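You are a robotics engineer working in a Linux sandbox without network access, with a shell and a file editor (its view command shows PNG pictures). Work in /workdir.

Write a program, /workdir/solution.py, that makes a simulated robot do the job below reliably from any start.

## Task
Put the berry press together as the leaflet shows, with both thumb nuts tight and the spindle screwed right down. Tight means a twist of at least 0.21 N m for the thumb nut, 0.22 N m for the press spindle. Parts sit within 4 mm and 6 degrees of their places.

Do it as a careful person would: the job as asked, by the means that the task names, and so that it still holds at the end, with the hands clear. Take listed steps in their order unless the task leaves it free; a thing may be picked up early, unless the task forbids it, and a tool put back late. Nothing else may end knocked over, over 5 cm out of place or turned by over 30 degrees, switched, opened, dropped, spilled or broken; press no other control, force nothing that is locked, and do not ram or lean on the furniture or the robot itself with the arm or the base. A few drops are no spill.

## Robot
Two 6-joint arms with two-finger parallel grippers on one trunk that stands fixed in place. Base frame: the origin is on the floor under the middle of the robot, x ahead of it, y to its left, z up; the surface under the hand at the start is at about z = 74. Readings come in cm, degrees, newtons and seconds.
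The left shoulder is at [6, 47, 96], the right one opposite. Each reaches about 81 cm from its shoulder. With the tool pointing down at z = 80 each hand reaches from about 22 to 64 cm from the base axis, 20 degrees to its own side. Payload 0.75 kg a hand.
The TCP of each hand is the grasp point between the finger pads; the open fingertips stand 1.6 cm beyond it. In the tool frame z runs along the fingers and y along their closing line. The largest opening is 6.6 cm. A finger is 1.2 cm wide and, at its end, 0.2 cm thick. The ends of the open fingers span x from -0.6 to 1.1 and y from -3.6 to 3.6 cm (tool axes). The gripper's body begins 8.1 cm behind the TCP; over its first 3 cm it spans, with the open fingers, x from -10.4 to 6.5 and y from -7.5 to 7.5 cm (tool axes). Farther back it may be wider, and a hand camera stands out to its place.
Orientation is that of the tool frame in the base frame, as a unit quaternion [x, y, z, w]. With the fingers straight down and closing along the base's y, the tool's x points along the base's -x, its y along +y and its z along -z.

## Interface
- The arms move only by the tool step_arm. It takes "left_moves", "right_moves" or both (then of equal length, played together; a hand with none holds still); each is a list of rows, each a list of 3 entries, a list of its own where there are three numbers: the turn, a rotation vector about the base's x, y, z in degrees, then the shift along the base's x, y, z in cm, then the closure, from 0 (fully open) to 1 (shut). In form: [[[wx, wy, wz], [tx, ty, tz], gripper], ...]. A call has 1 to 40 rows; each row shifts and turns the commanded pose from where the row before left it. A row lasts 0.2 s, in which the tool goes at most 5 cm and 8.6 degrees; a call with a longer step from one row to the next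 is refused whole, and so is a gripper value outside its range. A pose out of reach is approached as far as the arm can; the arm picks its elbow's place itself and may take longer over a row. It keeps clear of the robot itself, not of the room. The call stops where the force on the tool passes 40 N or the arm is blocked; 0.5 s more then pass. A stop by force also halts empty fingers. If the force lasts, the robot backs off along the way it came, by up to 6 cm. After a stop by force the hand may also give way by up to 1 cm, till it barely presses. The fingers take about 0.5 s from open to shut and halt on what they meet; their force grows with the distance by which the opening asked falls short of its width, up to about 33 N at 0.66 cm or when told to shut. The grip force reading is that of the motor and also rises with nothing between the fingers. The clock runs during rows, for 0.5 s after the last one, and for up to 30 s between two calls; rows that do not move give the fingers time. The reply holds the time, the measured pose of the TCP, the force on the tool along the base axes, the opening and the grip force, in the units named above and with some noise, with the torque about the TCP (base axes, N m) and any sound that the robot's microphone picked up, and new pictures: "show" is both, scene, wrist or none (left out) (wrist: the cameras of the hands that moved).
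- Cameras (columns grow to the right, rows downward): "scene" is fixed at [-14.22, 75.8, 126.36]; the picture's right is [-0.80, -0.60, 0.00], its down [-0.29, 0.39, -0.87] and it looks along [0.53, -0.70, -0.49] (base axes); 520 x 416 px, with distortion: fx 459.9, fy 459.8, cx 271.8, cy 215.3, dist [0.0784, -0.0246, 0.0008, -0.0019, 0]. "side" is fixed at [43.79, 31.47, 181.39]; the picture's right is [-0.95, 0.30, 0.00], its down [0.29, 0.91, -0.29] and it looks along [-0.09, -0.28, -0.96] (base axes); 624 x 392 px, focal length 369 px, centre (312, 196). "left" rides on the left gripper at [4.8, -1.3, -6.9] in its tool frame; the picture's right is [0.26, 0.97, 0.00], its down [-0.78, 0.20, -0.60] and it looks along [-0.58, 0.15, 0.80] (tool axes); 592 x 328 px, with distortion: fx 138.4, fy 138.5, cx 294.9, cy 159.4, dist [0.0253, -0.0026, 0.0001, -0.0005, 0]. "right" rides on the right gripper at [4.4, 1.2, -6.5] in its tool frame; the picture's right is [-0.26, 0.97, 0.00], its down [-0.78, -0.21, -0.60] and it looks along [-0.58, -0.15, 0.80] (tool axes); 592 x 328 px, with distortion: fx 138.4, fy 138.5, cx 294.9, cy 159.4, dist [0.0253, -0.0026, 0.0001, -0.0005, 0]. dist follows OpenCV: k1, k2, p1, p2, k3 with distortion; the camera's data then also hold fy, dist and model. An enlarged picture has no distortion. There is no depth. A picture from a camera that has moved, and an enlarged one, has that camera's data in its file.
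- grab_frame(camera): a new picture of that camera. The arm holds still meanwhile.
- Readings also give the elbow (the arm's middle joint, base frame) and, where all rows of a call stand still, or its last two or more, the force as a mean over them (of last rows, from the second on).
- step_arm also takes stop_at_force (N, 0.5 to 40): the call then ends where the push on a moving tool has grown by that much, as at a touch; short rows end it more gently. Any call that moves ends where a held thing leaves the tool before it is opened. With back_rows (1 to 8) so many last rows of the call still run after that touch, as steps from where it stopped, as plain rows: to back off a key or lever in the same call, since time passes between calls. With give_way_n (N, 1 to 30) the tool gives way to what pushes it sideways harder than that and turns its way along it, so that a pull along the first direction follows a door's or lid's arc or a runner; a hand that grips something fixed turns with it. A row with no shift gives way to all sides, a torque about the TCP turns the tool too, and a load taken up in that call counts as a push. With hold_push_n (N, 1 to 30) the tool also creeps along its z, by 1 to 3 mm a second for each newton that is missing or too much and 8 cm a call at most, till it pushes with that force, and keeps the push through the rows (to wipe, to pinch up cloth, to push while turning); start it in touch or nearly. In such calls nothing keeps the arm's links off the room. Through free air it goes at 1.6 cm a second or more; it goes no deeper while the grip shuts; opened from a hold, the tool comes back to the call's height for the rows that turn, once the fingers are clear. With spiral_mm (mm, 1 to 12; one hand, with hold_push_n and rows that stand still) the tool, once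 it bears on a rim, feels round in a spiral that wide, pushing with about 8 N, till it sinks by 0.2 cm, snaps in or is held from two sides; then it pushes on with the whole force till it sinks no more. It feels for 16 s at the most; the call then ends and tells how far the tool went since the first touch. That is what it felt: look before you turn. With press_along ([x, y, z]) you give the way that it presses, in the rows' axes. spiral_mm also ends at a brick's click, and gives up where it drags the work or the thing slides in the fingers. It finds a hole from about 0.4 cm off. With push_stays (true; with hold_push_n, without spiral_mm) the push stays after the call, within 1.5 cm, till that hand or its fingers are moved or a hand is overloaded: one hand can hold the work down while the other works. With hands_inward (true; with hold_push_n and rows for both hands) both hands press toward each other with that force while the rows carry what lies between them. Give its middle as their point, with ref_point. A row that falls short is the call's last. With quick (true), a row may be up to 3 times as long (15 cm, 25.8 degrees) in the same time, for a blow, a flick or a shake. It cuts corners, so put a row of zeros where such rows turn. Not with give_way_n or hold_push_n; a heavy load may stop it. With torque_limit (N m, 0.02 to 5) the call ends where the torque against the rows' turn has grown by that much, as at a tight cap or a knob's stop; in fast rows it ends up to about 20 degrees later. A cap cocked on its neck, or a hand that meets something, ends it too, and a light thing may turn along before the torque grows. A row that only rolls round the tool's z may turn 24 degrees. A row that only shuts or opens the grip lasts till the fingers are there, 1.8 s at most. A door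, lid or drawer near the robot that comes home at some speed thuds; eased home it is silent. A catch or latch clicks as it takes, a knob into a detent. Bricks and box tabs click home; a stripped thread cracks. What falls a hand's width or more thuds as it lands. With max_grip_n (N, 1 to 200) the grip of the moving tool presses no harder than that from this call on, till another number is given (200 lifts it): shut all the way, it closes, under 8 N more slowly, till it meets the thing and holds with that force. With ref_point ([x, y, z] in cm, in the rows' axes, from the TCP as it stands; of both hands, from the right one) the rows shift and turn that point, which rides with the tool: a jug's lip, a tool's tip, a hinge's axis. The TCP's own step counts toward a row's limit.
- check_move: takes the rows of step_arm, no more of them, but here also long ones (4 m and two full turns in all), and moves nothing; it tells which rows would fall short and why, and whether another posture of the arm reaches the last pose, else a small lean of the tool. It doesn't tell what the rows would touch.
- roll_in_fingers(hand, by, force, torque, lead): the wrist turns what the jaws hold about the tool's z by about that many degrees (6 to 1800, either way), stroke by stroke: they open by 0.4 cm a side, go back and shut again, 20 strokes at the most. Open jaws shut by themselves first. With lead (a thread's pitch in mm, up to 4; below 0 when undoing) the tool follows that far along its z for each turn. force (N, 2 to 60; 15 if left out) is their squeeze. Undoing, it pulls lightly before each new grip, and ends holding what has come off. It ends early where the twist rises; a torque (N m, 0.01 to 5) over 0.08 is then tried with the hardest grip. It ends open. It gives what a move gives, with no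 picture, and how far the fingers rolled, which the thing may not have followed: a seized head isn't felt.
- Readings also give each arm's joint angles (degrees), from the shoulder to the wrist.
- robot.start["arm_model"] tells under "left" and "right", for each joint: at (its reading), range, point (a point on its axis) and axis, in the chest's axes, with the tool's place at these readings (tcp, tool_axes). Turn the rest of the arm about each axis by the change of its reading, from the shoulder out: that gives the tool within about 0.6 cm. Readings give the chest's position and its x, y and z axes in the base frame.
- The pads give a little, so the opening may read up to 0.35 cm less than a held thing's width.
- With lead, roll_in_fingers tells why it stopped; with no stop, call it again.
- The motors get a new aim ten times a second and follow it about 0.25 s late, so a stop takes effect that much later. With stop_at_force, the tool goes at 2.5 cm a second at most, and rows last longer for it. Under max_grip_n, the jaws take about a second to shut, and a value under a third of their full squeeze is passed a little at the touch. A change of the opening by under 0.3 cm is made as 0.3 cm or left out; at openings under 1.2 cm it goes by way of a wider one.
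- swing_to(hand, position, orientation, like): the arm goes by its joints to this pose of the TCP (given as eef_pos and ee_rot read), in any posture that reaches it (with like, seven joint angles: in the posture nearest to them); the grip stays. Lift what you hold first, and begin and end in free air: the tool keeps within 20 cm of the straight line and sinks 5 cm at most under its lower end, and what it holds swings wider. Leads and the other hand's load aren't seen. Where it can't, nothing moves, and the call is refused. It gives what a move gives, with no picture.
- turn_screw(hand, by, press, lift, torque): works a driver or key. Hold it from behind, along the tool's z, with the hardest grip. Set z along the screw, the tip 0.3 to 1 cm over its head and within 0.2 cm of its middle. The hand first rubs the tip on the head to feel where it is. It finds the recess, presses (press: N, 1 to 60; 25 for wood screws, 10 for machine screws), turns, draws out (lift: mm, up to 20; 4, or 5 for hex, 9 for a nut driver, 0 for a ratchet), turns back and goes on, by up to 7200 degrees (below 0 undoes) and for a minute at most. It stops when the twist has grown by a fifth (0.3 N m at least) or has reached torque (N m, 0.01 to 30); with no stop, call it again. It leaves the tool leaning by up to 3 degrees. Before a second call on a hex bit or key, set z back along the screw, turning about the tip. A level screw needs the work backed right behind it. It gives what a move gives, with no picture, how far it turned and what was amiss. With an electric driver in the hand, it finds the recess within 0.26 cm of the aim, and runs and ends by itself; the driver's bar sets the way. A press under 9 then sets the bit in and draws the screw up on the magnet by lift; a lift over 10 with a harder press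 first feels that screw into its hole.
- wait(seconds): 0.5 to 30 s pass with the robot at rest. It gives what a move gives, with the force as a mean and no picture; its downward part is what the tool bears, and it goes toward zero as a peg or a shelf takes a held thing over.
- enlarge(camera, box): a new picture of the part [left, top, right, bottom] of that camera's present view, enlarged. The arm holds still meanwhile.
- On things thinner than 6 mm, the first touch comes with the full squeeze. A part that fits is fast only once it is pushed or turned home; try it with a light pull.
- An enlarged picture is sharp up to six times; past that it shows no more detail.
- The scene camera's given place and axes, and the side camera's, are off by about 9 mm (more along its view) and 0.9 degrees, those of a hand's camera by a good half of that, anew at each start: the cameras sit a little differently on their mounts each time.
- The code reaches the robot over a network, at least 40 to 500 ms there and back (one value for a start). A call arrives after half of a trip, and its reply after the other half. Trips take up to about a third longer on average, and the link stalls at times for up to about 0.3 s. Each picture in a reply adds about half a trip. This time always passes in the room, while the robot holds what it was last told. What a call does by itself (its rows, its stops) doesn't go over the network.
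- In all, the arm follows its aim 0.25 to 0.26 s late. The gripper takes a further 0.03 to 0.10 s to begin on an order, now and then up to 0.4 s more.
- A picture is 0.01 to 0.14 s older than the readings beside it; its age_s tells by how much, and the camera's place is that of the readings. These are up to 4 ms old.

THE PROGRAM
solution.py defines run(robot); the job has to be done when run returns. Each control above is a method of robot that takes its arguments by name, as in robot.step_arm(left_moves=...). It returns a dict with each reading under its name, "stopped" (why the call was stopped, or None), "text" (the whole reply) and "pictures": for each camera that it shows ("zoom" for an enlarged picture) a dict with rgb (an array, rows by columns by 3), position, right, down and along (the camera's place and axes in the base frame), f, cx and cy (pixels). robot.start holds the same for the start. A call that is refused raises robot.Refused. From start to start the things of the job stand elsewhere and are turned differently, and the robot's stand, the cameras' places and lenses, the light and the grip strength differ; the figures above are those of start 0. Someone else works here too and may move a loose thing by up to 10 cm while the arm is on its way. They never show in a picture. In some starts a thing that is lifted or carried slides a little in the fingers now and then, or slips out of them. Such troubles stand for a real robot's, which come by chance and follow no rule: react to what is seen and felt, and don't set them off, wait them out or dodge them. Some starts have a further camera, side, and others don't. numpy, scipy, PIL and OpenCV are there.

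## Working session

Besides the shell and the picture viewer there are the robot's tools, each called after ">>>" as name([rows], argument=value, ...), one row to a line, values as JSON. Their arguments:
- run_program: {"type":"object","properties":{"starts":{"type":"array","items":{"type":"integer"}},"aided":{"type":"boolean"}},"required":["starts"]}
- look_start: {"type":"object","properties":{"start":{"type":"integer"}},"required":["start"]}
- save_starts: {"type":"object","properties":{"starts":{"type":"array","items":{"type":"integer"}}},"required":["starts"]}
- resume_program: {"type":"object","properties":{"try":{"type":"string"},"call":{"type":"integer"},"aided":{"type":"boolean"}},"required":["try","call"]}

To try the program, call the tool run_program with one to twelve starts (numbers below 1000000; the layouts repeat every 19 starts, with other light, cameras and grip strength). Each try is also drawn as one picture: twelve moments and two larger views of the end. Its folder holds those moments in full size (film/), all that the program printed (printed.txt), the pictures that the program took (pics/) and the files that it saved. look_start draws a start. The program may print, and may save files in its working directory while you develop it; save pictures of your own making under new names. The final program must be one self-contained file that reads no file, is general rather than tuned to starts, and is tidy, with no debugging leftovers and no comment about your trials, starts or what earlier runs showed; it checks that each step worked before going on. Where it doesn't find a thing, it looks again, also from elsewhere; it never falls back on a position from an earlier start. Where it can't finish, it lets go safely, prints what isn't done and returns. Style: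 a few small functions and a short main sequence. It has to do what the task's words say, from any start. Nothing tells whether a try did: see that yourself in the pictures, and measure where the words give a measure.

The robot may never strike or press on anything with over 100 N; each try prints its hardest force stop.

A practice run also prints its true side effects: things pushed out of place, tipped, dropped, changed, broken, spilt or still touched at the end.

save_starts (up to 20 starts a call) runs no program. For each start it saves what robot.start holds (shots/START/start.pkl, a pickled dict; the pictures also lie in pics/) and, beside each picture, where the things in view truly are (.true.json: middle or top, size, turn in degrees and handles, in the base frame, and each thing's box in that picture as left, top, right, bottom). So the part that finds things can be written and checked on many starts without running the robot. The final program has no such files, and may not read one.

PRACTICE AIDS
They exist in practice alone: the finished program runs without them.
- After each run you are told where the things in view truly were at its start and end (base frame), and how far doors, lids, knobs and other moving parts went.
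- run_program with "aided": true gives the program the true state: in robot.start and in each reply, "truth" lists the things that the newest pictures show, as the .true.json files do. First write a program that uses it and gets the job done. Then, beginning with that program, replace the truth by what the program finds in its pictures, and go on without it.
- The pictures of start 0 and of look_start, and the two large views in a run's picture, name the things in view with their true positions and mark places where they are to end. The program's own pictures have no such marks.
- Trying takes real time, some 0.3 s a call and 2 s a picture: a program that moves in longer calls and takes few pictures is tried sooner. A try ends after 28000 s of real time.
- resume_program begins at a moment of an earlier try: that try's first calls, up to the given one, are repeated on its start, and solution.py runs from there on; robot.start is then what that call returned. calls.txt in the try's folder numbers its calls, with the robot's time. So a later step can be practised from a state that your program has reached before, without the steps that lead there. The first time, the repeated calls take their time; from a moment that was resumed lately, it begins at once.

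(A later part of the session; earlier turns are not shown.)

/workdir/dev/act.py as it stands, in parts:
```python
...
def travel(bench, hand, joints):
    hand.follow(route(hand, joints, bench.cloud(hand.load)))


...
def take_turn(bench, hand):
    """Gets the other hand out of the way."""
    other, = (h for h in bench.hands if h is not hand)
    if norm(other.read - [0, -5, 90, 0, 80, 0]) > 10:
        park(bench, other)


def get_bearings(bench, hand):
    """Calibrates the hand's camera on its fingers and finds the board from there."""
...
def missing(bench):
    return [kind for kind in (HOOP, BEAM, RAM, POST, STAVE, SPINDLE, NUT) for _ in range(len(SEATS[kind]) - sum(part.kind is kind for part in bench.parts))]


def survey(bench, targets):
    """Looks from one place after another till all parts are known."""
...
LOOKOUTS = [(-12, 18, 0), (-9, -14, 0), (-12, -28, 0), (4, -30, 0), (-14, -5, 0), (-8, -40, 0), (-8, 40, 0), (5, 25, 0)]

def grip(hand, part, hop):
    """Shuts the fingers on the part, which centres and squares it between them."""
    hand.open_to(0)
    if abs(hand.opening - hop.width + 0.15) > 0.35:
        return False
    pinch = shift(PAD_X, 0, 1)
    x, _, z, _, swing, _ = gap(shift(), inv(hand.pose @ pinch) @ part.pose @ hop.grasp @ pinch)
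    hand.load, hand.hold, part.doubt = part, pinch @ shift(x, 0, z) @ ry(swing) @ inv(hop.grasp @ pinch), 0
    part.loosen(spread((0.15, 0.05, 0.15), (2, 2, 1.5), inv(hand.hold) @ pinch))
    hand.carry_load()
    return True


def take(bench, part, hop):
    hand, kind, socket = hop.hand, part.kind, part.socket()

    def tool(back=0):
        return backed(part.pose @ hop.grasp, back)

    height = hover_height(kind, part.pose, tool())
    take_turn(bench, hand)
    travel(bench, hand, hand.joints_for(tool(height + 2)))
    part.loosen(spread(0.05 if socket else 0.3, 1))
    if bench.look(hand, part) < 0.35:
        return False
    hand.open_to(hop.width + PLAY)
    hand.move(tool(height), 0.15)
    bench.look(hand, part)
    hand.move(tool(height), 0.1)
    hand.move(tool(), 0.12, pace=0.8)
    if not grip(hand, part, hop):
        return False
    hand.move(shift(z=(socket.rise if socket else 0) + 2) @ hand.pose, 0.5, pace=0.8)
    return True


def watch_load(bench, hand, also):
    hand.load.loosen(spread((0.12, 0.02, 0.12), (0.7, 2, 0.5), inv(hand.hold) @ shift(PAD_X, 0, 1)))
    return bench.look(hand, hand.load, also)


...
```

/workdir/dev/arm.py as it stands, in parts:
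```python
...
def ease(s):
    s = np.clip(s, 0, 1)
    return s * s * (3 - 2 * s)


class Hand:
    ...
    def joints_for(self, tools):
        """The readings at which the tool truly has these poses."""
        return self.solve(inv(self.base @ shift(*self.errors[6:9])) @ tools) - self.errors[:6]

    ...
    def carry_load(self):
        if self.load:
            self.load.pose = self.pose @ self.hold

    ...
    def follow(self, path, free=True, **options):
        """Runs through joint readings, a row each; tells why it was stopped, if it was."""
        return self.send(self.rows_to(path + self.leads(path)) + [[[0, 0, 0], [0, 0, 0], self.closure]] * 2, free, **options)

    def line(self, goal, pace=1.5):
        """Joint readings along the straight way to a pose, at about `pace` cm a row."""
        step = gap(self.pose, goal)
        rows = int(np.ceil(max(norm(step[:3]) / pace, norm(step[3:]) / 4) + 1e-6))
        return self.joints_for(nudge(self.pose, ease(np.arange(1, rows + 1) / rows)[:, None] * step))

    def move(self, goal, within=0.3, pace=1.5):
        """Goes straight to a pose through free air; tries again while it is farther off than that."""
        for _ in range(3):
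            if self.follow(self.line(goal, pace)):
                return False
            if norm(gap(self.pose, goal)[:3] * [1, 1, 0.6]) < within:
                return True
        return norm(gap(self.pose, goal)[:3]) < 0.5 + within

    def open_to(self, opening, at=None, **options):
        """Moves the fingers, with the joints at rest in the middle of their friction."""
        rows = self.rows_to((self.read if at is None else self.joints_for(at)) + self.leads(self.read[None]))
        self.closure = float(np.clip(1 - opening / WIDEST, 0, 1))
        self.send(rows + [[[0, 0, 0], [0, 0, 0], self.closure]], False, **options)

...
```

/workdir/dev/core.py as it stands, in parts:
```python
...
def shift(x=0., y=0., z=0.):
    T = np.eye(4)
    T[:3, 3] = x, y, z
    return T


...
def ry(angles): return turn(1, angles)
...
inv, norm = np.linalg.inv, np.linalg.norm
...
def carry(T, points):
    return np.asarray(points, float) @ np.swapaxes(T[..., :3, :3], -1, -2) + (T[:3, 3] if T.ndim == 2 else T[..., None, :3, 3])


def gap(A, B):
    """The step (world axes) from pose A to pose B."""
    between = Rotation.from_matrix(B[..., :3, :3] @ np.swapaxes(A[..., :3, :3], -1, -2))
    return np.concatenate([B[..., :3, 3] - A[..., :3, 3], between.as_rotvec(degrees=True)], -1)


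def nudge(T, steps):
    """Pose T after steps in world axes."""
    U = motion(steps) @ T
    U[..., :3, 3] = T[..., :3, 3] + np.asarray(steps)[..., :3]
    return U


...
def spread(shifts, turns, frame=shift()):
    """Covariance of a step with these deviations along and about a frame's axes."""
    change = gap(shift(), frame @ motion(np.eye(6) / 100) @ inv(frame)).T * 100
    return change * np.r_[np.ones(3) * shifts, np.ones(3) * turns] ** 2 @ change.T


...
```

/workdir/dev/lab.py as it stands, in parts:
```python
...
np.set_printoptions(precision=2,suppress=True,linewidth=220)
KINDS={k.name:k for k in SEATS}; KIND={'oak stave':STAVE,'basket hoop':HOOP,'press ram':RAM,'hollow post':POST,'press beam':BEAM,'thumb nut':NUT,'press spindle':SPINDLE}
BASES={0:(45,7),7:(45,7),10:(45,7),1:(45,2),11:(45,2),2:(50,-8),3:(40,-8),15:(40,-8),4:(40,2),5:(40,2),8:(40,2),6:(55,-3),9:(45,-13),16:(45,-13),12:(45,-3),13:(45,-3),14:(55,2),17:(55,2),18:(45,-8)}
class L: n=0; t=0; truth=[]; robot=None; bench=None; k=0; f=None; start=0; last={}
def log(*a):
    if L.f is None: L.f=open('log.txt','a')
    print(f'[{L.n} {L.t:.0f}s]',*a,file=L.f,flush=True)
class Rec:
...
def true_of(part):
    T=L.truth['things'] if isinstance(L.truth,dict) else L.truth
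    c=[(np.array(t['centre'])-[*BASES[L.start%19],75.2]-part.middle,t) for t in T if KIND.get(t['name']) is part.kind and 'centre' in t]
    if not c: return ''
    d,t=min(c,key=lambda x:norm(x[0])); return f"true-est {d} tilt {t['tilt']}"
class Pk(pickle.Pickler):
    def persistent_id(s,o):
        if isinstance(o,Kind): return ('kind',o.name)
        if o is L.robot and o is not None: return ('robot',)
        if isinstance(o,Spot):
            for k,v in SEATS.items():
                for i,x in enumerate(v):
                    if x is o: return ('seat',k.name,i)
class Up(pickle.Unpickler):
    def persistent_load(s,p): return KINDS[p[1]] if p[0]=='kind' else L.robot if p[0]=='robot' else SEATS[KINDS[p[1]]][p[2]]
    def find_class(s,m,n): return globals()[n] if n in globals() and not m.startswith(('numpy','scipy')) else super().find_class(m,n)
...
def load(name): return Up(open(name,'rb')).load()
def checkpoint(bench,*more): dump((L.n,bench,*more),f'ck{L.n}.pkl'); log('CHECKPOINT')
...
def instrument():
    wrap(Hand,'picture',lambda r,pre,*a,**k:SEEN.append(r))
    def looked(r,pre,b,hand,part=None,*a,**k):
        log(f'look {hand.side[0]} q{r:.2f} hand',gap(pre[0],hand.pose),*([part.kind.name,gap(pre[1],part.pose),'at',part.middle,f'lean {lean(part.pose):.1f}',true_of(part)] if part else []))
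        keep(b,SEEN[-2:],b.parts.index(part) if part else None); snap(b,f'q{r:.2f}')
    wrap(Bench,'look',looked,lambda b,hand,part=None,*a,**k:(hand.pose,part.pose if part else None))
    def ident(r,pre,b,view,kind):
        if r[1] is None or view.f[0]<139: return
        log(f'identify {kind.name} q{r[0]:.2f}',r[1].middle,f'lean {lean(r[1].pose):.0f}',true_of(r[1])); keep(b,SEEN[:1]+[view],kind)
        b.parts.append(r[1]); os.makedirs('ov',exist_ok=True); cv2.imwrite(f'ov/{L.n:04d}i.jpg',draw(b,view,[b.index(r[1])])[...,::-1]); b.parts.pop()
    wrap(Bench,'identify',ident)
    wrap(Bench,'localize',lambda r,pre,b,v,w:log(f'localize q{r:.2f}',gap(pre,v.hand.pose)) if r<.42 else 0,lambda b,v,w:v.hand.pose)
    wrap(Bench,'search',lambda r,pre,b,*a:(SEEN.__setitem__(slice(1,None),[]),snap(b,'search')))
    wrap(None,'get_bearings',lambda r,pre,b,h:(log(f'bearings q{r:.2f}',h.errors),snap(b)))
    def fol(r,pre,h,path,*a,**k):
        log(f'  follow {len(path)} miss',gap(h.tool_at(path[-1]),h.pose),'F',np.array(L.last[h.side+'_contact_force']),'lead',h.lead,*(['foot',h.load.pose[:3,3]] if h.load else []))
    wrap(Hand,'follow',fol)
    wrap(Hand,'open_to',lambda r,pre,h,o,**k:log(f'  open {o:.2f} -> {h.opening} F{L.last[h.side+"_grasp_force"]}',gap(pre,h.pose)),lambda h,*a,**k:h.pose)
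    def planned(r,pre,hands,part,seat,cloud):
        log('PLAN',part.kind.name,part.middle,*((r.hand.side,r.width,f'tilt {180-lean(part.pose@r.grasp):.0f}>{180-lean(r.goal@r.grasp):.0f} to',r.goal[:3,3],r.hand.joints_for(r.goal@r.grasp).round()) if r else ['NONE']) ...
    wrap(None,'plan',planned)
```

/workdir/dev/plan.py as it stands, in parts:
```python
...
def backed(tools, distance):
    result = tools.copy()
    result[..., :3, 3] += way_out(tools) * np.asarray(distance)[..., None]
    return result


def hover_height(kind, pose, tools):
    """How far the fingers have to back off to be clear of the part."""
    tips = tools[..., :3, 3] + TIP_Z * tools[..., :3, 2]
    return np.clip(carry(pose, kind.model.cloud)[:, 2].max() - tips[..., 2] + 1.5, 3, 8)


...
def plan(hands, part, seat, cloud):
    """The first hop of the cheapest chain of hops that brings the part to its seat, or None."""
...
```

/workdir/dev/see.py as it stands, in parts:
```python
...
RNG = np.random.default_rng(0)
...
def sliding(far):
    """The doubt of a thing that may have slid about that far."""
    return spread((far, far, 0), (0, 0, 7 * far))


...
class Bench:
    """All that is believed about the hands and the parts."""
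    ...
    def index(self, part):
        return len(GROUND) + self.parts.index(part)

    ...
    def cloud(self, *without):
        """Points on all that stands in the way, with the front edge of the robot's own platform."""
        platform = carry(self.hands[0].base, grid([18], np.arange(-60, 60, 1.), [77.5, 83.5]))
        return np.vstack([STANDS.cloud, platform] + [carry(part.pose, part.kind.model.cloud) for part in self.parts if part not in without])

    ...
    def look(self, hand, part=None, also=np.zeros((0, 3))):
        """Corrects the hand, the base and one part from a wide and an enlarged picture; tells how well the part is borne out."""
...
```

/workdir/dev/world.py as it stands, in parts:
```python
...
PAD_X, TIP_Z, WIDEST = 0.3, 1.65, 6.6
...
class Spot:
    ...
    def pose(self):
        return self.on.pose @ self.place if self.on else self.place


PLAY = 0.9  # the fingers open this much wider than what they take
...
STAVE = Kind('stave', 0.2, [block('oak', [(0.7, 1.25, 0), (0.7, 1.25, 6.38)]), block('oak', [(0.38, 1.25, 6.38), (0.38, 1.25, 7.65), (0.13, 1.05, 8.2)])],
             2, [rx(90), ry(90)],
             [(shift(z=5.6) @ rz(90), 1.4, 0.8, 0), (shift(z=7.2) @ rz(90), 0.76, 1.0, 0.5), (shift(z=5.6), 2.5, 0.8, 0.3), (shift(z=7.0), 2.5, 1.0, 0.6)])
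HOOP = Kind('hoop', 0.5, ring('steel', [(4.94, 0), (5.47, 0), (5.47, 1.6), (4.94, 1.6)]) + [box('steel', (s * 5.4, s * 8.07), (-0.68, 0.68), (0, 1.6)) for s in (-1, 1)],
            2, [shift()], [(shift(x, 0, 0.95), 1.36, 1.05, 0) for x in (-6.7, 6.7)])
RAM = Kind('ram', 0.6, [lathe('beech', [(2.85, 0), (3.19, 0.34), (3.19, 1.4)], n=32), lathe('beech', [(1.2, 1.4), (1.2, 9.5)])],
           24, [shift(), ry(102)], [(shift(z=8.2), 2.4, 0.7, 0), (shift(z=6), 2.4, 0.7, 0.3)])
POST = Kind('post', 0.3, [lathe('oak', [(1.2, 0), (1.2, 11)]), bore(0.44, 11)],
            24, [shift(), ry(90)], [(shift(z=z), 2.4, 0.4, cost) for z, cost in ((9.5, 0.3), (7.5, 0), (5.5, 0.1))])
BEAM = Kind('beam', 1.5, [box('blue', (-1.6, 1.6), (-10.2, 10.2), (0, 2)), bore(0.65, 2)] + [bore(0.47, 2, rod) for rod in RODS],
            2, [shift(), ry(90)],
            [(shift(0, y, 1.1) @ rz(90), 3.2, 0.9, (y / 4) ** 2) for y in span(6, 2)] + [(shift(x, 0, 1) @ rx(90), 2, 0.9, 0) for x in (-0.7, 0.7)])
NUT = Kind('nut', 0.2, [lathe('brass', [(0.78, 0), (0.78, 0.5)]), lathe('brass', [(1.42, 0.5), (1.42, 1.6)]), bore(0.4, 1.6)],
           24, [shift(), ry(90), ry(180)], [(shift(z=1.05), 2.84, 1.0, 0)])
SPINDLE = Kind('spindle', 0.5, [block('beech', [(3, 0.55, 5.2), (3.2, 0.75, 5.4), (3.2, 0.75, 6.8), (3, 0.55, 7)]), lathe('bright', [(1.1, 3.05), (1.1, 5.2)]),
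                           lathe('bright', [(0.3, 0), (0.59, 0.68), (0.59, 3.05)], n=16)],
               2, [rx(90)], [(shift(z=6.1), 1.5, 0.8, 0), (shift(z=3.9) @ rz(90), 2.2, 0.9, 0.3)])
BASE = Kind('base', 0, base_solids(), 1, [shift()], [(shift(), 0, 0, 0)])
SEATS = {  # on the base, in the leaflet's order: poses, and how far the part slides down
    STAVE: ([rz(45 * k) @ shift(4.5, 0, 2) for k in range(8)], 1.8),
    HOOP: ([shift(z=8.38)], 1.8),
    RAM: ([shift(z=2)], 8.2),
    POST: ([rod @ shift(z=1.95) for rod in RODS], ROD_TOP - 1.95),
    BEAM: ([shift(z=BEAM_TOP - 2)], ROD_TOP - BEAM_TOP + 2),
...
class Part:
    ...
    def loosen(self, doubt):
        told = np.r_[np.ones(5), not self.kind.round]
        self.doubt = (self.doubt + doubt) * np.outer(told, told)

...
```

```bash
cd /workdir && python - <<'P'
s=open('/workdir/dev/arm.py').read()
a=s.index('    def line'); b=s.index('    def move(')
s=s[:a]+'''    def line(self, *goals, pace=1.5):
        """Joint readings along straight ways from pose to pose, at about `pace` cm a row."""
        poses = [self.pose]
        for goal in goals:
            step = gap(poses[-1], goal)
            rows = int(np.ceil(max(norm(step[:3]) / pace, norm(step[3:]) / 4) + 1e-6))
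            poses += list(nudge(poses[-1], ease(np.arange(1, rows + 1) / rows)[:, None] * step))
        return self.joints_for(np.array(poses[1:]))

'''+s[b:].replace("self.line(goal, pace)","self.line(goal, pace=pace)")
open('/workdir/dev/arm.py','w').write(s)
s=open('/workdir/dev/act.py').read()
a=s.index('def grip(')
s=s[:a]+'''def grip(hand, part, hop):
    """Shuts the fingers on the part, which centres and squares it between them."""
    hand.open_to(0, part.pose @ hop.grasp)
    if abs(hand.opening - hop.width + 0.15) > 0.35:
        return False
    pinch = shift(PAD_X, 0, 1)
    x, _, z, _, swing, _ = gap(shift(), inv(hand.pose @ pinch) @ part.pose @ hop.grasp @ pinch)
    hand.load, hand.hold, part.doubt = part, pinch @ shift(x, 0, z) @ ry(swing) @ inv(hop.grasp @ pinch), 0
    part.loosen(spread((0.15, 0.05, 0.15), (2, 2, 1.5), inv(hand.hold) @ pinch))
    hand.carry_load()
    return True


def take(bench, part, hop):
    hand, kind, socket = hop.hand, part.kind, part.socket()

    def tool(back=0):
        return backed(part.pose @ hop.grasp, back)

    height = hover_height(kind, part.pose, tool())
    take_turn(bench, hand)
    travel(bench, hand, hand.joints_for(tool(height + 2)))
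    part.loosen(spread(0.05 if socket else 0.3, 1))
    if bench.look(hand, part) < 0.35:
        return False
    hand.open_to(hop.width + PLAY)
    hand.move(tool(height), 0.25)
    bench.look(hand, part)
    hand.move(tool(), 0.25, pace=0.8)
    if not grip(hand, part, hop):
        return False
    hand.follow(hand.line(shift(z=(socket.rise if socket else 0) + 2) @ hand.pose, pace=0.8))
    return True


def watch_load(bench, hand, hop):
    """Finds how the load lies in the fingers, and where its spot is."""
    mouth = carry(shift(z=hop.spot.rise) @ hop.spot.pose @ hop.turn, hand.load.kind.model.corners * [1.3, 1.3, 0])
    hand.load.loosen(spread((0.1, 0.02, 0.1), (0.7, 2, 0.5), inv(hand.hold) @ shift(PAD_X, 0, 1)))
    return bench.look(hand, hand.load, mouth)


def lower(bench, hop):
    """Feels the load down onto its spot, in steps so short that it never presses hard; tells how high it is left."""
    hand, part, rise = hop.hand, hop.hand.load, hop.spot.rise

    def tool(height, aside=(0, 0)):
        return shift(*aside, height) @ hop.spot.pose @ hop.turn @ inv(hand.hold)

    def height():
        return part.pose[2, 3] - hop.spot.pose[2, 3]

    def sink(aside):
        """Goes on down while the load follows."""
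        while height() > 0.05:
            before = height()
            step = np.clip(0.6 + 0.7 * (rise - 0.5 - before), 0.6, 2.5)
            hand.follow(hand.line(tool(max(before - step, -0.4), aside), pace=0.5), free=False)
            if height() > before - 0.15:
                break

    travel(bench, hand, hand.joints_for(tool(rise + 2.5)))
    watch_load(bench, hand, hop)
    hand.move(tool(rise + 1), 0.3)
    for attempt in range(10):
        watch_load(bench, hand, hop)
        aside = RNG.standard_normal(2) * 0.03 * max(attempt - 1, 0)
        if height() < 0.3:
            break
        if height() > rise - 0.5:
            hand.follow(hand.line(tool(max(height(), rise + 0.5), aside), tool(rise - 0.5, aside), pace=0.4), free=False)
        sink(aside)
        bench.base.loosen(sliding(0.1))
        if part.kind in (NUT, SPINDLE) and attempt:
            break
    return height()


def let_go(bench, hop):
    hand, part = hop.hand, hop.hand.load
    hand.open_to(hop.width + PLAY)
    hand.load = None
    hand.follow(hand.line(backed(hand.pose, hover_height(part.kind, part.pose, hand.pose)), pace=0.8))
    hand.open_to(WIDEST)
    part.pose, part.doubt = hop.spot.pose @ hop.turn, 0
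    part.loosen(spread((0.1, 0.1, 0.3), 2))
    return bench.look(hand, part)
'''
open('/workdir/dev/act.py','w').write(s)
s=open('/workdir/dev/lab.py').read()
s=s.replace('''        if isinstance(o,Spot):
            for k,v in SEATS.items():
                for i,x in enumerate(v):
                    if x is o: return ('seat',k.name,i)
''','').replace("KINDS={k.name:k for k in SEATS}","KINDS={k.name:k for k in [*SEATS,BASE]}").replace(" if p[0]=='robot' else SEATS[KINDS[p[1]]][p[2]]","")
s=s.replace("'F',np.array(L.last[h.side+'_contact_force']),'lead',h.lead,","'F',h.force.round(1),'M',h.torque,'lead',h.lead[1:3],").replace("r.goal","(r.spot.pose@r.turn)")
s=s.replace("true_of(part)] if part else []))","true_of(part)] if part else []),'base',gap(shift(),b.base.pose)[[0,1,5]])")
open('/workdir/dev/lab.py','w').write(s)
P
cat > dev/e2.py <<'P'
def place(bench,kind,k):
    seat=bench.seats[kind][k]
    part=min((p for p in bench.parts if p.kind is kind and not p.seat),key=lambda p:norm(p.middle))
    for n in range(3):
        hop=plan(bench.hands,part,seat,bench.cloud(part))
        if hop is None: return
        if not take(bench,part,hop): print('take failed'); raise SystemExit
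        log('LOWERED',lower(bench,hop)); let_go(bench,hop)
        if hop.spot is seat: break
    part.seat=seat; checkpoint(bench)
def run(robot):
    instrument(); bench=Bench(Rec(robot))
    for hand in bench.hands: get_bearings(bench,hand)
    print(survey(bench,LOOKOUTS),[k.name for k in missing(bench)],L.n,L.t); checkpoint(bench)
    try:
        if L.start in (3,16):
            for kind,k in (POST,1),(POST,0),(BEAM,0): place(bench,kind,k)
        else:
            for k in (7,0,1,6,5,2,4,3): place(bench,STAVE,k)
            place(bench,HOOP,0); place(bench,RAM,0)
    except SystemExit: pass
P
./build.sh core.py world.py arm.py plan.py see.py act.py lab.py e2.py && python solution.py
```

```text
(no output)
```

>>> run_program(starts=[1,3,16], aided=true)

```text
start 1: the program crashed; ended at 97 s after 54 calls; force stops 0; side effects: press stave5 is still touched; picture: runs/013_start1/film.png
truly, at the start (base frame, cm): oak stave middle [37.5, 19.0, 79.3], turned -90.0 degrees; oak stave middle [37.5, 24.5, 79.3], turned -90.0 degrees; oak stave middle [37.5, 30.0, 79.3], turned -90.0 degrees; oak stave middle [37.5, 35.5, 79.3], turned -90.0 degrees; oak stave middle [44.5, 19.0, 79.3], turned -90.0 degrees; oak stave middle [44.5, 24.5, 79.3], turned -90.0 degrees; oak stave middle [44.5, 30.0, 79.3], turned -90.0 degrees; oak stave middle [44.5, 35.5, 79.3], turned -90.0 degrees; basket hoop middle [40.5, -18.5, 76.0], turned -90.0 degrees; press ram middle [37.2, -30.8, 79.9], turned 46.0 degrees; press beam middle [30.2, 4.3, 76.2], turned -93.0 degrees; hollow post middle [52.5, 22.0, 80.7], turned -90.0 degrees; hollow post middle [52.5, 30.0, 80.7], turned -90.0 degrees; thumb nut middle [25.0, -12.4, 75.3], turned 88.0 degrees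; thumb nut middle [24.6, -30.8, 75.0], turned -88.0 degrees; press spindle middle [46.2, -29.6, 76.3], turned 161.0 degrees
truly, at the end (base frame, cm): oak stave middle [37.5, 19.0, 79.3], turned -90.0 degrees; oak stave middle [37.5, 24.5, 79.3], turned -90.0 degrees; oak stave middle [37.5, 30.0, 79.3], turned -90.0 degrees; oak stave middle [37.5, 35.5, 79.3], turned -90.0 degrees; oak stave middle [44.4, 19.0, 79.3], turned -90.0 degrees; oak stave middle [44.5, 24.5, 79.3], turned -90.0 degrees; oak stave middle [44.5, 30.0, 79.3], turned -90.0 degrees; oak stave middle [44.5, 35.5, 79.3], turned -90.0 degrees; basket hoop middle [40.5, -18.5, 76.0], turned -90.0 degrees; press ram middle [37.2, -30.8, 79.9], turned 46.0 degrees; press beam middle [30.2, 4.3, 76.2], turned -93.0 degrees; hollow post middle [52.5, 22.0, 80.7], turned -90.0 degrees; hollow post middle [52.5, 30.0, 80.7], turned -90.0 degrees; thumb nut middle [25.0, -12.4, 75.3], turned 88.0 degrees; thumb nut middle [24.6, -30.8, 75.0], turned -88.0 degrees; press spindle middle [46.2, -29.6, 76.3], turned 161.0 degrees
False ['hoop', 'beam', 'ram', 'spindle'] 45 78.5
Traceback (most recent call last):
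  File "solution.py", line 1373, in run
    for k in (7,0,1,6,5,2,4,3): place(bench,STAVE,k)
                                ~~~~~^^^^^^^^^^^^^^^
  File "solution.py", line 1361, in place
    if not take(bench,part,hop): print('take failed'); raise SystemExit
           ~~~~^^^^^^^^^^^^^^^^
  File "solution.py", line 1198, in take
    if not grip(hand, part, hop):
           ~~~~^^^^^^^^^^^^^^^^^
  File "solution.py", line 1171, in grip
    hand.open_to(0, part.pose @ hop.grasp)
    ~~~~~~~~~~~~^^^^^^^^^^^^^^^^^^^^^^^^^^
  File "solution.py", line 1311, in g
    if after: after(r,pre,*a,**k)
              ~~~~~^^^^^^^^^^^^^^
TypeError: instrument.<locals>.<lambda>() takes 4 positional arguments but 5 were given

start 3: the program crashed; ended at 118 s after 53 calls; force stops 0; side effects: press post1 is still touched; picture: runs/013_start3/film.png
truly, at the start (base frame, cm): oak stave middle [32.5, 9.0, 79.3], turned -90.0 degrees; oak stave middle [32.5, 14.5, 79.3], turned -90.0 degrees; oak stave middle [32.5, 20.0, 79.3], turned -90.0 degrees; oak stave middle [32.5, 25.5, 79.3], turned -90.0 degrees; oak stave middle [39.5, 9.0, 79.3], turned -90.0 degrees; oak stave middle [39.5, 14.5, 79.3], turned -90.0 degrees; oak stave middle [39.5, 20.0, 79.3], turned -90.0 degrees; oak stave middle [39.5, 25.5, 79.3], turned -90.0 degrees; basket hoop middle [35.5, -28.5, 76.0], turned -90.0 degrees; press ram middle [32.4, -40.2, 79.9], turned 7.0 degrees; press beam middle [22.7, 10.2, 76.2], turned 81.0 degrees; hollow post middle [47.5, 12.0, 80.7], turned -90.0 degrees; hollow post middle [47.5, 20.0, 80.7], turned -90.0 degrees; thumb nut middle [23.6, -21.7, 76.0], turned 96.0 degrees; thumb nut middle [22.3, -40.4, 76.0], turned -139.0 degrees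; press spindle middle [50.2, -36.7, 76.3], turned -113.0 degrees
truly, at the end (base frame, cm): oak stave middle [32.5, 9.0, 79.3], turned -90.0 degrees; oak stave middle [32.5, 14.5, 79.3], turned -90.0 degrees; oak stave middle [32.5, 20.0, 79.3], turned -90.0 degrees; oak stave middle [32.5, 25.5, 79.3], turned -90.0 degrees; oak stave middle [39.5, 9.0, 79.3], turned -90.0 degrees; oak stave middle [39.5, 14.5, 79.3], turned -90.0 degrees; oak stave middle [39.5, 20.0, 79.3], turned -90.0 degrees; oak stave middle [39.5, 25.5, 79.3], turned -90.0 degrees; basket hoop middle [35.5, -28.5, 76.0], turned -90.0 degrees; press ram middle [32.4, -40.2, 79.9], turned 7.0 degrees; press beam middle [22.7, 10.2, 76.2], turned 81.0 degrees; hollow post middle [47.5, 12.1, 81.0], turned -95.0 degrees; hollow post middle [47.5, 20.0, 80.7], turned -90.0 degrees; thumb nut middle [23.6, -21.7, 76.0], turned 96.0 degrees; thumb nut middle [22.3, -40.4, 76.0], turned -139.0 degrees; press spindle middle [50.2, -36.7, 76.3], turned -113.0 degrees
False ['hoop', 'beam', 'ram', 'spindle'] 43 93.0
Traceback (most recent call last):
  File "solution.py", line 1371, in run
    for kind,k in (POST,1),(POST,0),(BEAM,0): place(bench,kind,k)
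                                              ~~~~~^^^^^^^^^^^^^^
  File "solution.py", line 1361, in place
    if not take(bench,part,hop): print('take failed'); raise SystemExit
           ~~~~^^^^^^^^^^^^^^^^
  File "solution.py", line 1198, in take
    if not grip(hand, part, hop):
           ~~~~^^^^^^^^^^^^^^^^^
  File "solution.py", line 1171, in grip
    hand.open_to(0, part.pose @ hop.grasp)
    ~~~~~~~~~~~~^^^^^^^^^^^^^^^^^^^^^^^^^^
  File "solution.py", line 1311, in g
    if after: after(r,pre,*a,**k)
              ~~~~~^^^^^^^^^^^^^^
TypeError: instrument.<locals>.<lambda>() takes 4 positional arguments but 5 were given

start 16: the program crashed; ended at 121 s after 56 calls; force stops 0; side effects: press post1 is still touched; picture: runs/013_start16/film.png
truly, at the start (base frame, cm): oak stave middle [37.5, 4.0, 79.3], turned -90.0 degrees; oak stave middle [37.5, 9.5, 79.3], turned -90.0 degrees; oak stave middle [37.5, 15.0, 79.3], turned -90.0 degrees; oak stave middle [37.5, 20.5, 79.3], turned -90.0 degrees; oak stave middle [44.5, 4.0, 79.3], turned -90.0 degrees; oak stave middle [44.5, 9.5, 79.3], turned -90.0 degrees; oak stave middle [44.5, 15.0, 79.3], turned -90.0 degrees; oak stave middle [44.5, 20.5, 79.3], turned -90.0 degrees; basket hoop middle [40.5, -33.5, 76.0], turned -90.0 degrees; press ram middle [41.0, -46.0, 79.9], turned -90.0 degrees; press beam middle [31.7, 10.3, 76.2], turned -90.0 degrees; hollow post middle [52.5, 7.0, 80.7], turned -90.0 degrees; hollow post middle [52.5, 15.0, 80.7], turned -90.0 degrees; thumb nut middle [28.0, -31.7, 76.0], turned -74.0 degrees; thumb nut middle [29.2, -41.5, 76.0], turned 101.0 degrees; press spindle middle [58.2, -43.4, 75.4], turned 153.0 degrees
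truly, at the end (base frame, cm): oak stave middle [37.5, 4.0, 79.3], turned -90.0 degrees; oak stave middle [37.5, 9.5, 79.3], turned -90.0 degrees; oak stave middle [37.5, 15.0, 79.3], turned -90.0 degrees; oak stave middle [37.5, 20.5, 79.3], turned -90.0 degrees; oak stave middle [44.5, 4.0, 79.3], turned -90.0 degrees; oak stave middle [44.5, 9.5, 79.3], turned -90.0 degrees; oak stave middle [44.5, 15.0, 79.3], turned -90.0 degrees; oak stave middle [44.5, 20.5, 79.3], turned -90.0 degrees; basket hoop middle [40.5, -33.5, 76.0], turned -90.0 degrees; press ram middle [41.0, -46.0, 79.9], turned -90.0 degrees; press beam middle [31.7, 10.3, 76.2], turned -90.0 degrees; hollow post middle [52.5, 7.0, 80.9], turned -95.0 degrees; hollow post middle [52.5, 15.0, 80.7], turned -90.0 degrees; thumb nut middle [28.0, -31.7, 76.0], turned -74.0 degrees; thumb nut middle [29.2, -41.5, 76.0], turned 101.0 degrees; press spindle middle [58.2, -43.4, 75.4], turned 153.0 degrees
False ['hoop', 'beam', 'ram', 'spindle'] 44 91.8
Traceback (most recent call last):
  File "solution.py", line 1371, in run
    for kind,k in (POST,1),(POST,0),(BEAM,0): place(bench,kind,k)
                                              ~~~~~^^^^^^^^^^^^^^
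  File "solution.py", line 1361, in place
    if not take(bench,part,hop): print('take failed'); raise SystemExit
           ~~~~^^^^^^^^^^^^^^^^
  File "solution.py", line 1198, in take
    if not grip(hand, part, hop):
           ~~~~^^^^^^^^^^^^^^^^^
  File "solution.py", line 1171, in grip
    hand.open_to(0, part.pose @ hop.grasp)
    ~~~~~~~~~~~~^^^^^^^^^^^^^^^^^^^^^^^^^^
  File "solution.py", line 1311, in g
    if after: after(r,pre,*a,**k)
              ~~~~~^^^^^^^^^^^^^^
TypeError: instrument.<locals>.<lambda>() takes 4 positional arguments but 5 were given
```

```bash
cd /workdir && cut -c1-190 runs/013_start1/log.txt | head -50
```

```text
[2 2s]   open 1.50 -> 1.5 F0.0 [-0.02 -0.03  0.   -0.05  0.19  0.02]
[4 4s]   open 3.50 -> 3.5 F0.1 [-0.06 -0.02  0.03  0.01  0.14 -0.01]
[6 6s]   open 6.60 -> 6.6 F0.0 [-0.    0.05  0.04 -0.03  0.2  -0.1 ]
[7 6s] bearings q0.50 [ 0.39  0.19 -0.27 -2.11 -0.79 -4.31  0.19 -0.41 -0.01 -0.17 -0.15  0.15 -0.27 -0.43  0.16]
[9 8s]   open 1.50 -> 1.5 F0.2 [ 0.02  0.03  0.05  0.16 -0.03 -0.  ]
[11 10s]   open 3.50 -> 3.5 F0.1 [ 0.05  0.03  0.03  0.28  0.01 -0.01]
[13 11s]   open 6.60 -> 6.6 F0.1 [ 0.02  0.03  0.04  0.22 -0.02  0.01]
[14 11s] bearings q0.51 [-1.61 -0.59 -0.01  7.15 -1.21  2.89  0.34 -1.43 -0.13 -0.05 -0.03 -0.4  -0.21 -0.21  0.33]
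[15 16s]   follow 17 miss [-0.02  0.04  0.5   1.28  0.11  0.55] F [ 7.2 -0.2  4.7] M [0.1  0.19 0.  ] lead [-0.49  0.51]
[16 18s]   follow 4 miss [-0.02  0.3  -0.34  0.12  0.04  0.43] F [ 0.8 -1.2  3.6] M [ 0.22  0.18 -0.01] lead [0.54 0.5 ]
[20 18s] identify beam q0.91 [-14.78   2.31   1.01] lean 0 true-est [-0.02 -0.01 -0.01] tilt 0
[23 32s]   follow 11 miss [ 0.1  -0.25  0.45 -0.5   0.16 -0.57] F [ 7.2 -0.7  2.1] M [-0.05 -0.28  0.03] lead [-0.8   0.18]
[24 36s]   follow 14 miss [-0.13 -0.38 -0.21  0.24 -0.25 -0.18] F [-7.  -7.6 -2.4] M [0.11 0.05 0.03] lead [ 0.46 -0.5 ]
[26 36s] identify hoop q0.98 [ -4.44 -20.45   0.69] lean 0 true-est [-0.06 -0.05  0.11] tilt 0
[27 36s] identify hoop q0.38 [12.24 -5.73  3.6 ] lean 48 true-est [-16.74 -14.77  -2.8 ] tilt 0
[28 36s] identify ram q0.84 [ -7.79 -32.74   4.54] lean 0 true-est [-0.01 -0.06  0.16] tilt 0
[29 36s] identify spindle q0.59 [  1.38 -31.66   0.8 ] lean 91 true-est [-0.18  0.06  0.3 ] tilt 90
[30 36s] identify nut q0.49 [-19.78 -14.43   0.5 ] lean 45 true-est [-0.22  0.03 -0.4 ] tilt 53
[31 48s]   follow 5 miss [-0.02  0.23  0.24 -0.15  0.11  0.37] F [ 8.5  6.3 -0.4] M [ 0.22 -0.12 -0.03] lead [-1.06  0.25]
[33 48s] identify nut q0.46 [-20.23 -32.6   -0.05] lean 55 true-est [-0.17 -0.2  -0.15] tilt 22
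[34 54s]   follow 6 miss [ 0.09 -0.34 -0.29 -0.31  0.33 -0.09] F [-9.8 -3.8 -1.4] M [-0.17  0.14 -0.01] lead [ 0.69 -0.31]
[36 60s]   follow 12 miss [ 0.19 -0.   -0.19 -0.59 -0.53 -0.41] F [ -7.5 -11.5  -3.1] M [ 0.16 -0.15  0.04] lead [ 0.6  -0.42]
[38 67s]   follow 14 miss [-0.44  0.13  0.5   0.87 -0.13  0.37] F [9.5 2.7 0.6] M [ 0.02  0.14 -0.06] lead [-0.85  0.38]
[40 71s]   follow 5 miss [ 0.04  0.03  0.09  0.08  0.   -0.43] F [6.3 0.6 3.1] M [-0.09  0.23 -0.05] lead [-0.55  0.33]
[41 74s]   follow 6 miss [-0.23  0.09 -0.38 -0.06  0.21  0.09] F [-8.   1.3 -2.9] M [-0.06 -0.21 -0.01] lead [ 0.26 -0.65]
[43 78s]   follow 7 miss [-0.19  0.04 -0.73  0.57  0.72  0.16] F [-11.4   4.4  -2.6] M [ 0.   -0.07 -0.03] lead [ 0.58 -0.48]
[45 78s] identify hoop q0.30 [ 13.34 -21.3    3.22] lean 67 true-est [-17.84   0.8   -2.42] tilt 0
[45 78s] CHECKPOINT
[45 78s] PLAN stave [-0.5 17.   4.1] left 2.5 tilt 22>22 to [ 3.18 -3.18  2.  ] [-50.  65.  39.   4.  55.  -0.]
[46 88s]   follow 18 miss [-0.04  0.03  0.36 -0.52  1.29 -0.12] F [10.3 -4.7 -1.5] M [ 0.14  0.19 -0.12] lead [-0.84  0.51]
[48 88s] look l q0.70 hand [ 0.09 -0.04 -0.02 -0.12 -0.29  0.07] stave [-0.02  0.03 -0.06  0.41  0.24 -0.42] at [-0.5  17.    4.04] lean 0.5 true-est [0.   0.   0.06] tilt 0 base [-0.    0.0
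[49 90s]   open 3.40 -> 3.4 F0.0 [ 0.02 -0.15  0.06 -0.21 -0.21 -0.43]
[50 92s]   follow 2 miss [ 0.03 -0.21  0.15 -0.21 -0.04 -0.27] F [ 1.4 -0.6  3.4] M [ 0.07  0.25 -0.04] lead [0.59 0.48]
[52 92s] look l q0.62 hand [-0.05  0.08 -0.04 -0.14  0.11 -0.05] stave [-0.01  0.    0.01 -0.01  0.06 -0.17] at [-0.51 17.    4.05] lean 0.5 true-est [ 0.01 -0.    0.05] tilt 0 base [-0.01  
[53 95s]   follow 7 miss [-0.13  0.    0.07 -0.02 -0.23 -0.12] F [ 2.  -1.   3.8] M [ 0.08  0.21 -0.12] lead [0.69 0.57]
```

```bash
cd /workdir && sed -i 's/range(len(SEATS\[kind\]) - sum/range(len(bench.seats[kind]) - sum/' dev/act.py && sed -i "s/lambda r,pre,h,o,\*\*k:log(f'  open/lambda r,pre,h,o,*a,**k:log(f'  open/" dev/lab.py && cat >> dev/lab.py <<'P'
def resume(robot,path):
    Rec(robot); L.n,*r=load('/workdir/runs/'+path); return r
def guarded(f):
    @functools.wraps(f)
    def g(robot):
        instrument()
        try: f(robot)
        except SystemExit: pass
        except Exception: t=traceback.format_exc(); log(t); print('CRASH',t[-350:])
    return g
P
python - <<'P'
s=open('/workdir/dev/e2.py').read()
s=s.replace("def run(robot):\n    instrument(); bench","@guarded\ndef run(robot):\n    bench").replace("    try:\n","    if 1:\n").replace("    except SystemExit: pass\n","")
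open('/workdir/dev/e2.py','w').write(s)
P
./build.sh core.py world.py arm.py plan.py see.py act.py lab.py e2.py && python solution.py
```

```text
(no output)
```

>>> run_program(starts=[1,3,16], aided=true)

```text
start 1: the program ran to its end; ended at 455 s after 300 calls; force stops 0; side effects: none; picture: runs/014_start1/film.png
truly, at the start (base frame, cm): oak stave middle [37.5, 19.0, 79.3], turned -90.0 degrees; oak stave middle [37.5, 24.5, 79.3], turned -90.0 degrees; oak stave middle [37.5, 30.0, 79.3], turned -90.0 degrees; oak stave middle [37.5, 35.5, 79.3], turned -90.0 degrees; oak stave middle [44.5, 19.0, 79.3], turned -90.0 degrees; oak stave middle [44.5, 24.5, 79.3], turned -90.0 degrees; oak stave middle [44.5, 30.0, 79.3], turned -90.0 degrees; oak stave middle [44.5, 35.5, 79.3], turned -90.0 degrees; basket hoop middle [40.5, -18.5, 76.0], turned -90.0 degrees; press ram middle [37.2, -30.8, 79.9], turned 46.0 degrees; press beam middle [30.2, 4.3, 76.2], turned -93.0 degrees; hollow post middle [52.5, 22.0, 80.7], turned -90.0 degrees; hollow post middle [52.5, 30.0, 80.7], turned -90.0 degrees; thumb nut middle [25.0, -12.4, 75.3], turned 88.0 degrees; thumb nut middle [24.6, -30.8, 75.0], turned -88.0 degrees; press spindle middle [46.2, -29.6, 76.3], turned 161.0 degrees
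truly, at the end (base frame, cm): oak stave middle [49.2, 1.7, 81.3], turned -173.0 degrees; oak stave middle [42.0, -2.5, 81.3], turned -128.0 degrees; oak stave middle [40.3, 0.5, 81.3], turned -173.0 degrees; oak stave middle [37.5, 35.5, 79.3], turned -90.0 degrees; oak stave middle [48.3, -1.7, 81.3], turned -38.0 degrees; oak stave middle [45.3, -3.4, 81.3], turned -83.0 degrees; oak stave middle [44.1, 5.5, 81.3], turned -83.0 degrees; oak stave middle [41.2, 3.7, 81.3], turned -38.0 degrees; basket hoop middle [44.8, 1.1, 84.4], turned -87.0 degrees; press ram middle [44.9, 1.1, 81.9], turned 22.0 degrees; press beam middle [30.2, 4.3, 76.2], turned -93.0 degrees; hollow post middle [52.5, 22.0, 80.7], turned -90.0 degrees; hollow post middle [52.5, 30.0, 80.7], turned -90.0 degrees; thumb nut middle [24.9, -12.4, 75.2], turned 86.0 degrees; thumb nut middle [24.6, -30.8, 75.0], turned -88.0 degrees; press spindle middle [46.1, -29.6, 76.3], turned 161.0 degrees
True [] 30 41.3

start 3: the program ran to its end; ended at 189 s after 101 calls; force stops 0; side effects: none; picture: runs/014_start3/film.png
truly, at the start (base frame, cm): oak stave middle [32.5, 9.0, 79.3], turned -90.0 degrees; oak stave middle [32.5, 14.5, 79.3], turned -90.0 degrees; oak stave middle [32.5, 20.0, 79.3], turned -90.0 degrees; oak stave middle [32.5, 25.5, 79.3], turned -90.0 degrees; oak stave middle [39.5, 9.0, 79.3], turned -90.0 degrees; oak stave middle [39.5, 14.5, 79.3], turned -90.0 degrees; oak stave middle [39.5, 20.0, 79.3], turned -90.0 degrees; oak stave middle [39.5, 25.5, 79.3], turned -90.0 degrees; basket hoop middle [35.5, -28.5, 76.0], turned -90.0 degrees; press ram middle [32.4, -40.2, 79.9], turned 7.0 degrees; press beam middle [22.7, 10.2,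 76.2], turned 81.0 degrees; hollow post middle [47.5, 12.0, 80.7], turned -90.0 degrees; hollow post middle [47.5, 20.0, 80.7], turned -90.0 degrees; thumb nut middle [23.6, -21.7, 76.0], turned 96.0 degrees; thumb nut middle [22.3, -40.4, 76.0], turned -139.0 degrees; press spindle middle [50.2, -36.7, 76.3], turned -113.0 degrees
truly, at the end (base frame, cm): oak stave middle [32.5, 9.0, 79.3], turned -90.0 degrees; oak stave middle [32.5, 14.5, 79.3], turned -90.0 degrees; oak stave middle [32.5, 20.0, 79.3], turned -90.0 degrees; oak stave middle [32.5, 25.5, 79.3], turned -90.0 degrees; oak stave middle [39.5, 9.0, 79.3], turned -90.0 degrees; oak stave middle [39.5, 14.5, 79.3], turned -90.0 degrees; oak stave middle [39.5, 20.0, 79.3], turned -90.0 degrees; oak stave middle [39.5, 25.5, 79.3], turned -90.0 degrees; basket hoop middle [35.5, -28.5, 76.0], turned -90.0 degrees; press ram middle [32.4, -40.2, 79.9], turned 7.0 degrees; press beam middle [22.7, 10.2, 76.2], turned 81.0 degrees; hollow post middle [40.0, -16.5, 82.7], turned -7.0 degrees; hollow post middle [40.0, 0.7, 82.7], turned -83.0 degrees; thumb nut middle [23.6, -21.7, 76.0], turned 96.0 degrees; thumb nut middle [22.3, -40.4, 76.0], turned -139.0 degrees; press spindle middle [50.1, -36.8, 76.3], turned -113.0 degrees
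True [] 28 47.7

start 16: the program ran to its end; ended at 221 s after 126 calls; force stops 0; side effects: none; picture: runs/014_start16/film.png
truly, at the start (base frame, cm): oak stave middle [37.5, 4.0, 79.3], turned -90.0 degrees; oak stave middle [37.5, 9.5, 79.3], turned -90.0 degrees; oak stave middle [37.5, 15.0, 79.3], turned -90.0 degrees; oak stave middle [37.5, 20.5, 79.3], turned -90.0 degrees; oak stave middle [44.5, 4.0, 79.3], turned -90.0 degrees; oak stave middle [44.5, 9.5, 79.3], turned -90.0 degrees; oak stave middle [44.5, 15.0, 79.3], turned -90.0 degrees; oak stave middle [44.5, 20.5, 79.3], turned -90.0 degrees; basket hoop middle [40.5, -33.5, 76.0], turned -90.0 degrees; press ram middle [41.0, -46.0, 79.9], turned -90.0 degrees; press beam middle [31.7, 10.3, 76.2], turned -90.0 degrees; hollow post middle [52.5, 7.0, 80.7], turned -90.0 degrees; hollow post middle [52.5, 15.0, 80.7], turned -90.0 degrees; thumb nut middle [28.0, -31.7, 76.0], turned -74.0 degrees; thumb nut middle [29.2, -41.5, 76.0], turned 101.0 degrees; press spindle middle [58.2, -43.4, 75.4], turned 153.0 degrees
truly, at the end (base frame, cm): oak stave middle [37.5, 4.0, 79.3], turned -90.0 degrees; oak stave middle [37.5, 9.5, 79.3], turned -90.0 degrees; oak stave middle [37.5, 15.0, 79.3], turned -90.0 degrees; oak stave middle [37.5, 20.5, 79.3], turned -90.0 degrees; oak stave middle [44.5, 4.0, 79.3], turned -90.0 degrees; oak stave middle [44.5, 9.5, 79.3], turned -90.0 degrees; oak stave middle [44.5, 15.0, 79.3], turned -90.0 degrees; oak stave middle [44.5, 20.5, 79.3], turned -90.0 degrees; basket hoop middle [40.5, -33.5, 76.0], turned -90.0 degrees; press ram middle [41.0, -46.0, 79.9], turned -90.0 degrees; press beam middle [31.7, 10.3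, 76.2], turned -90.0 degrees; hollow post middle [45.1, -21.5, 82.7], turned 145.0 degrees; hollow post middle [45.0, -4.5, 82.7], turned -173.0 degrees; thumb nut middle [28.0, -31.7, 76.0], turned -74.0 degrees; thumb nut middle [29.2, -41.5, 76.0], turned 101.0 degrees; press spindle middle [58.2, -43.4, 75.4], turned 153.0 degrees
True [] 28 45.9
```

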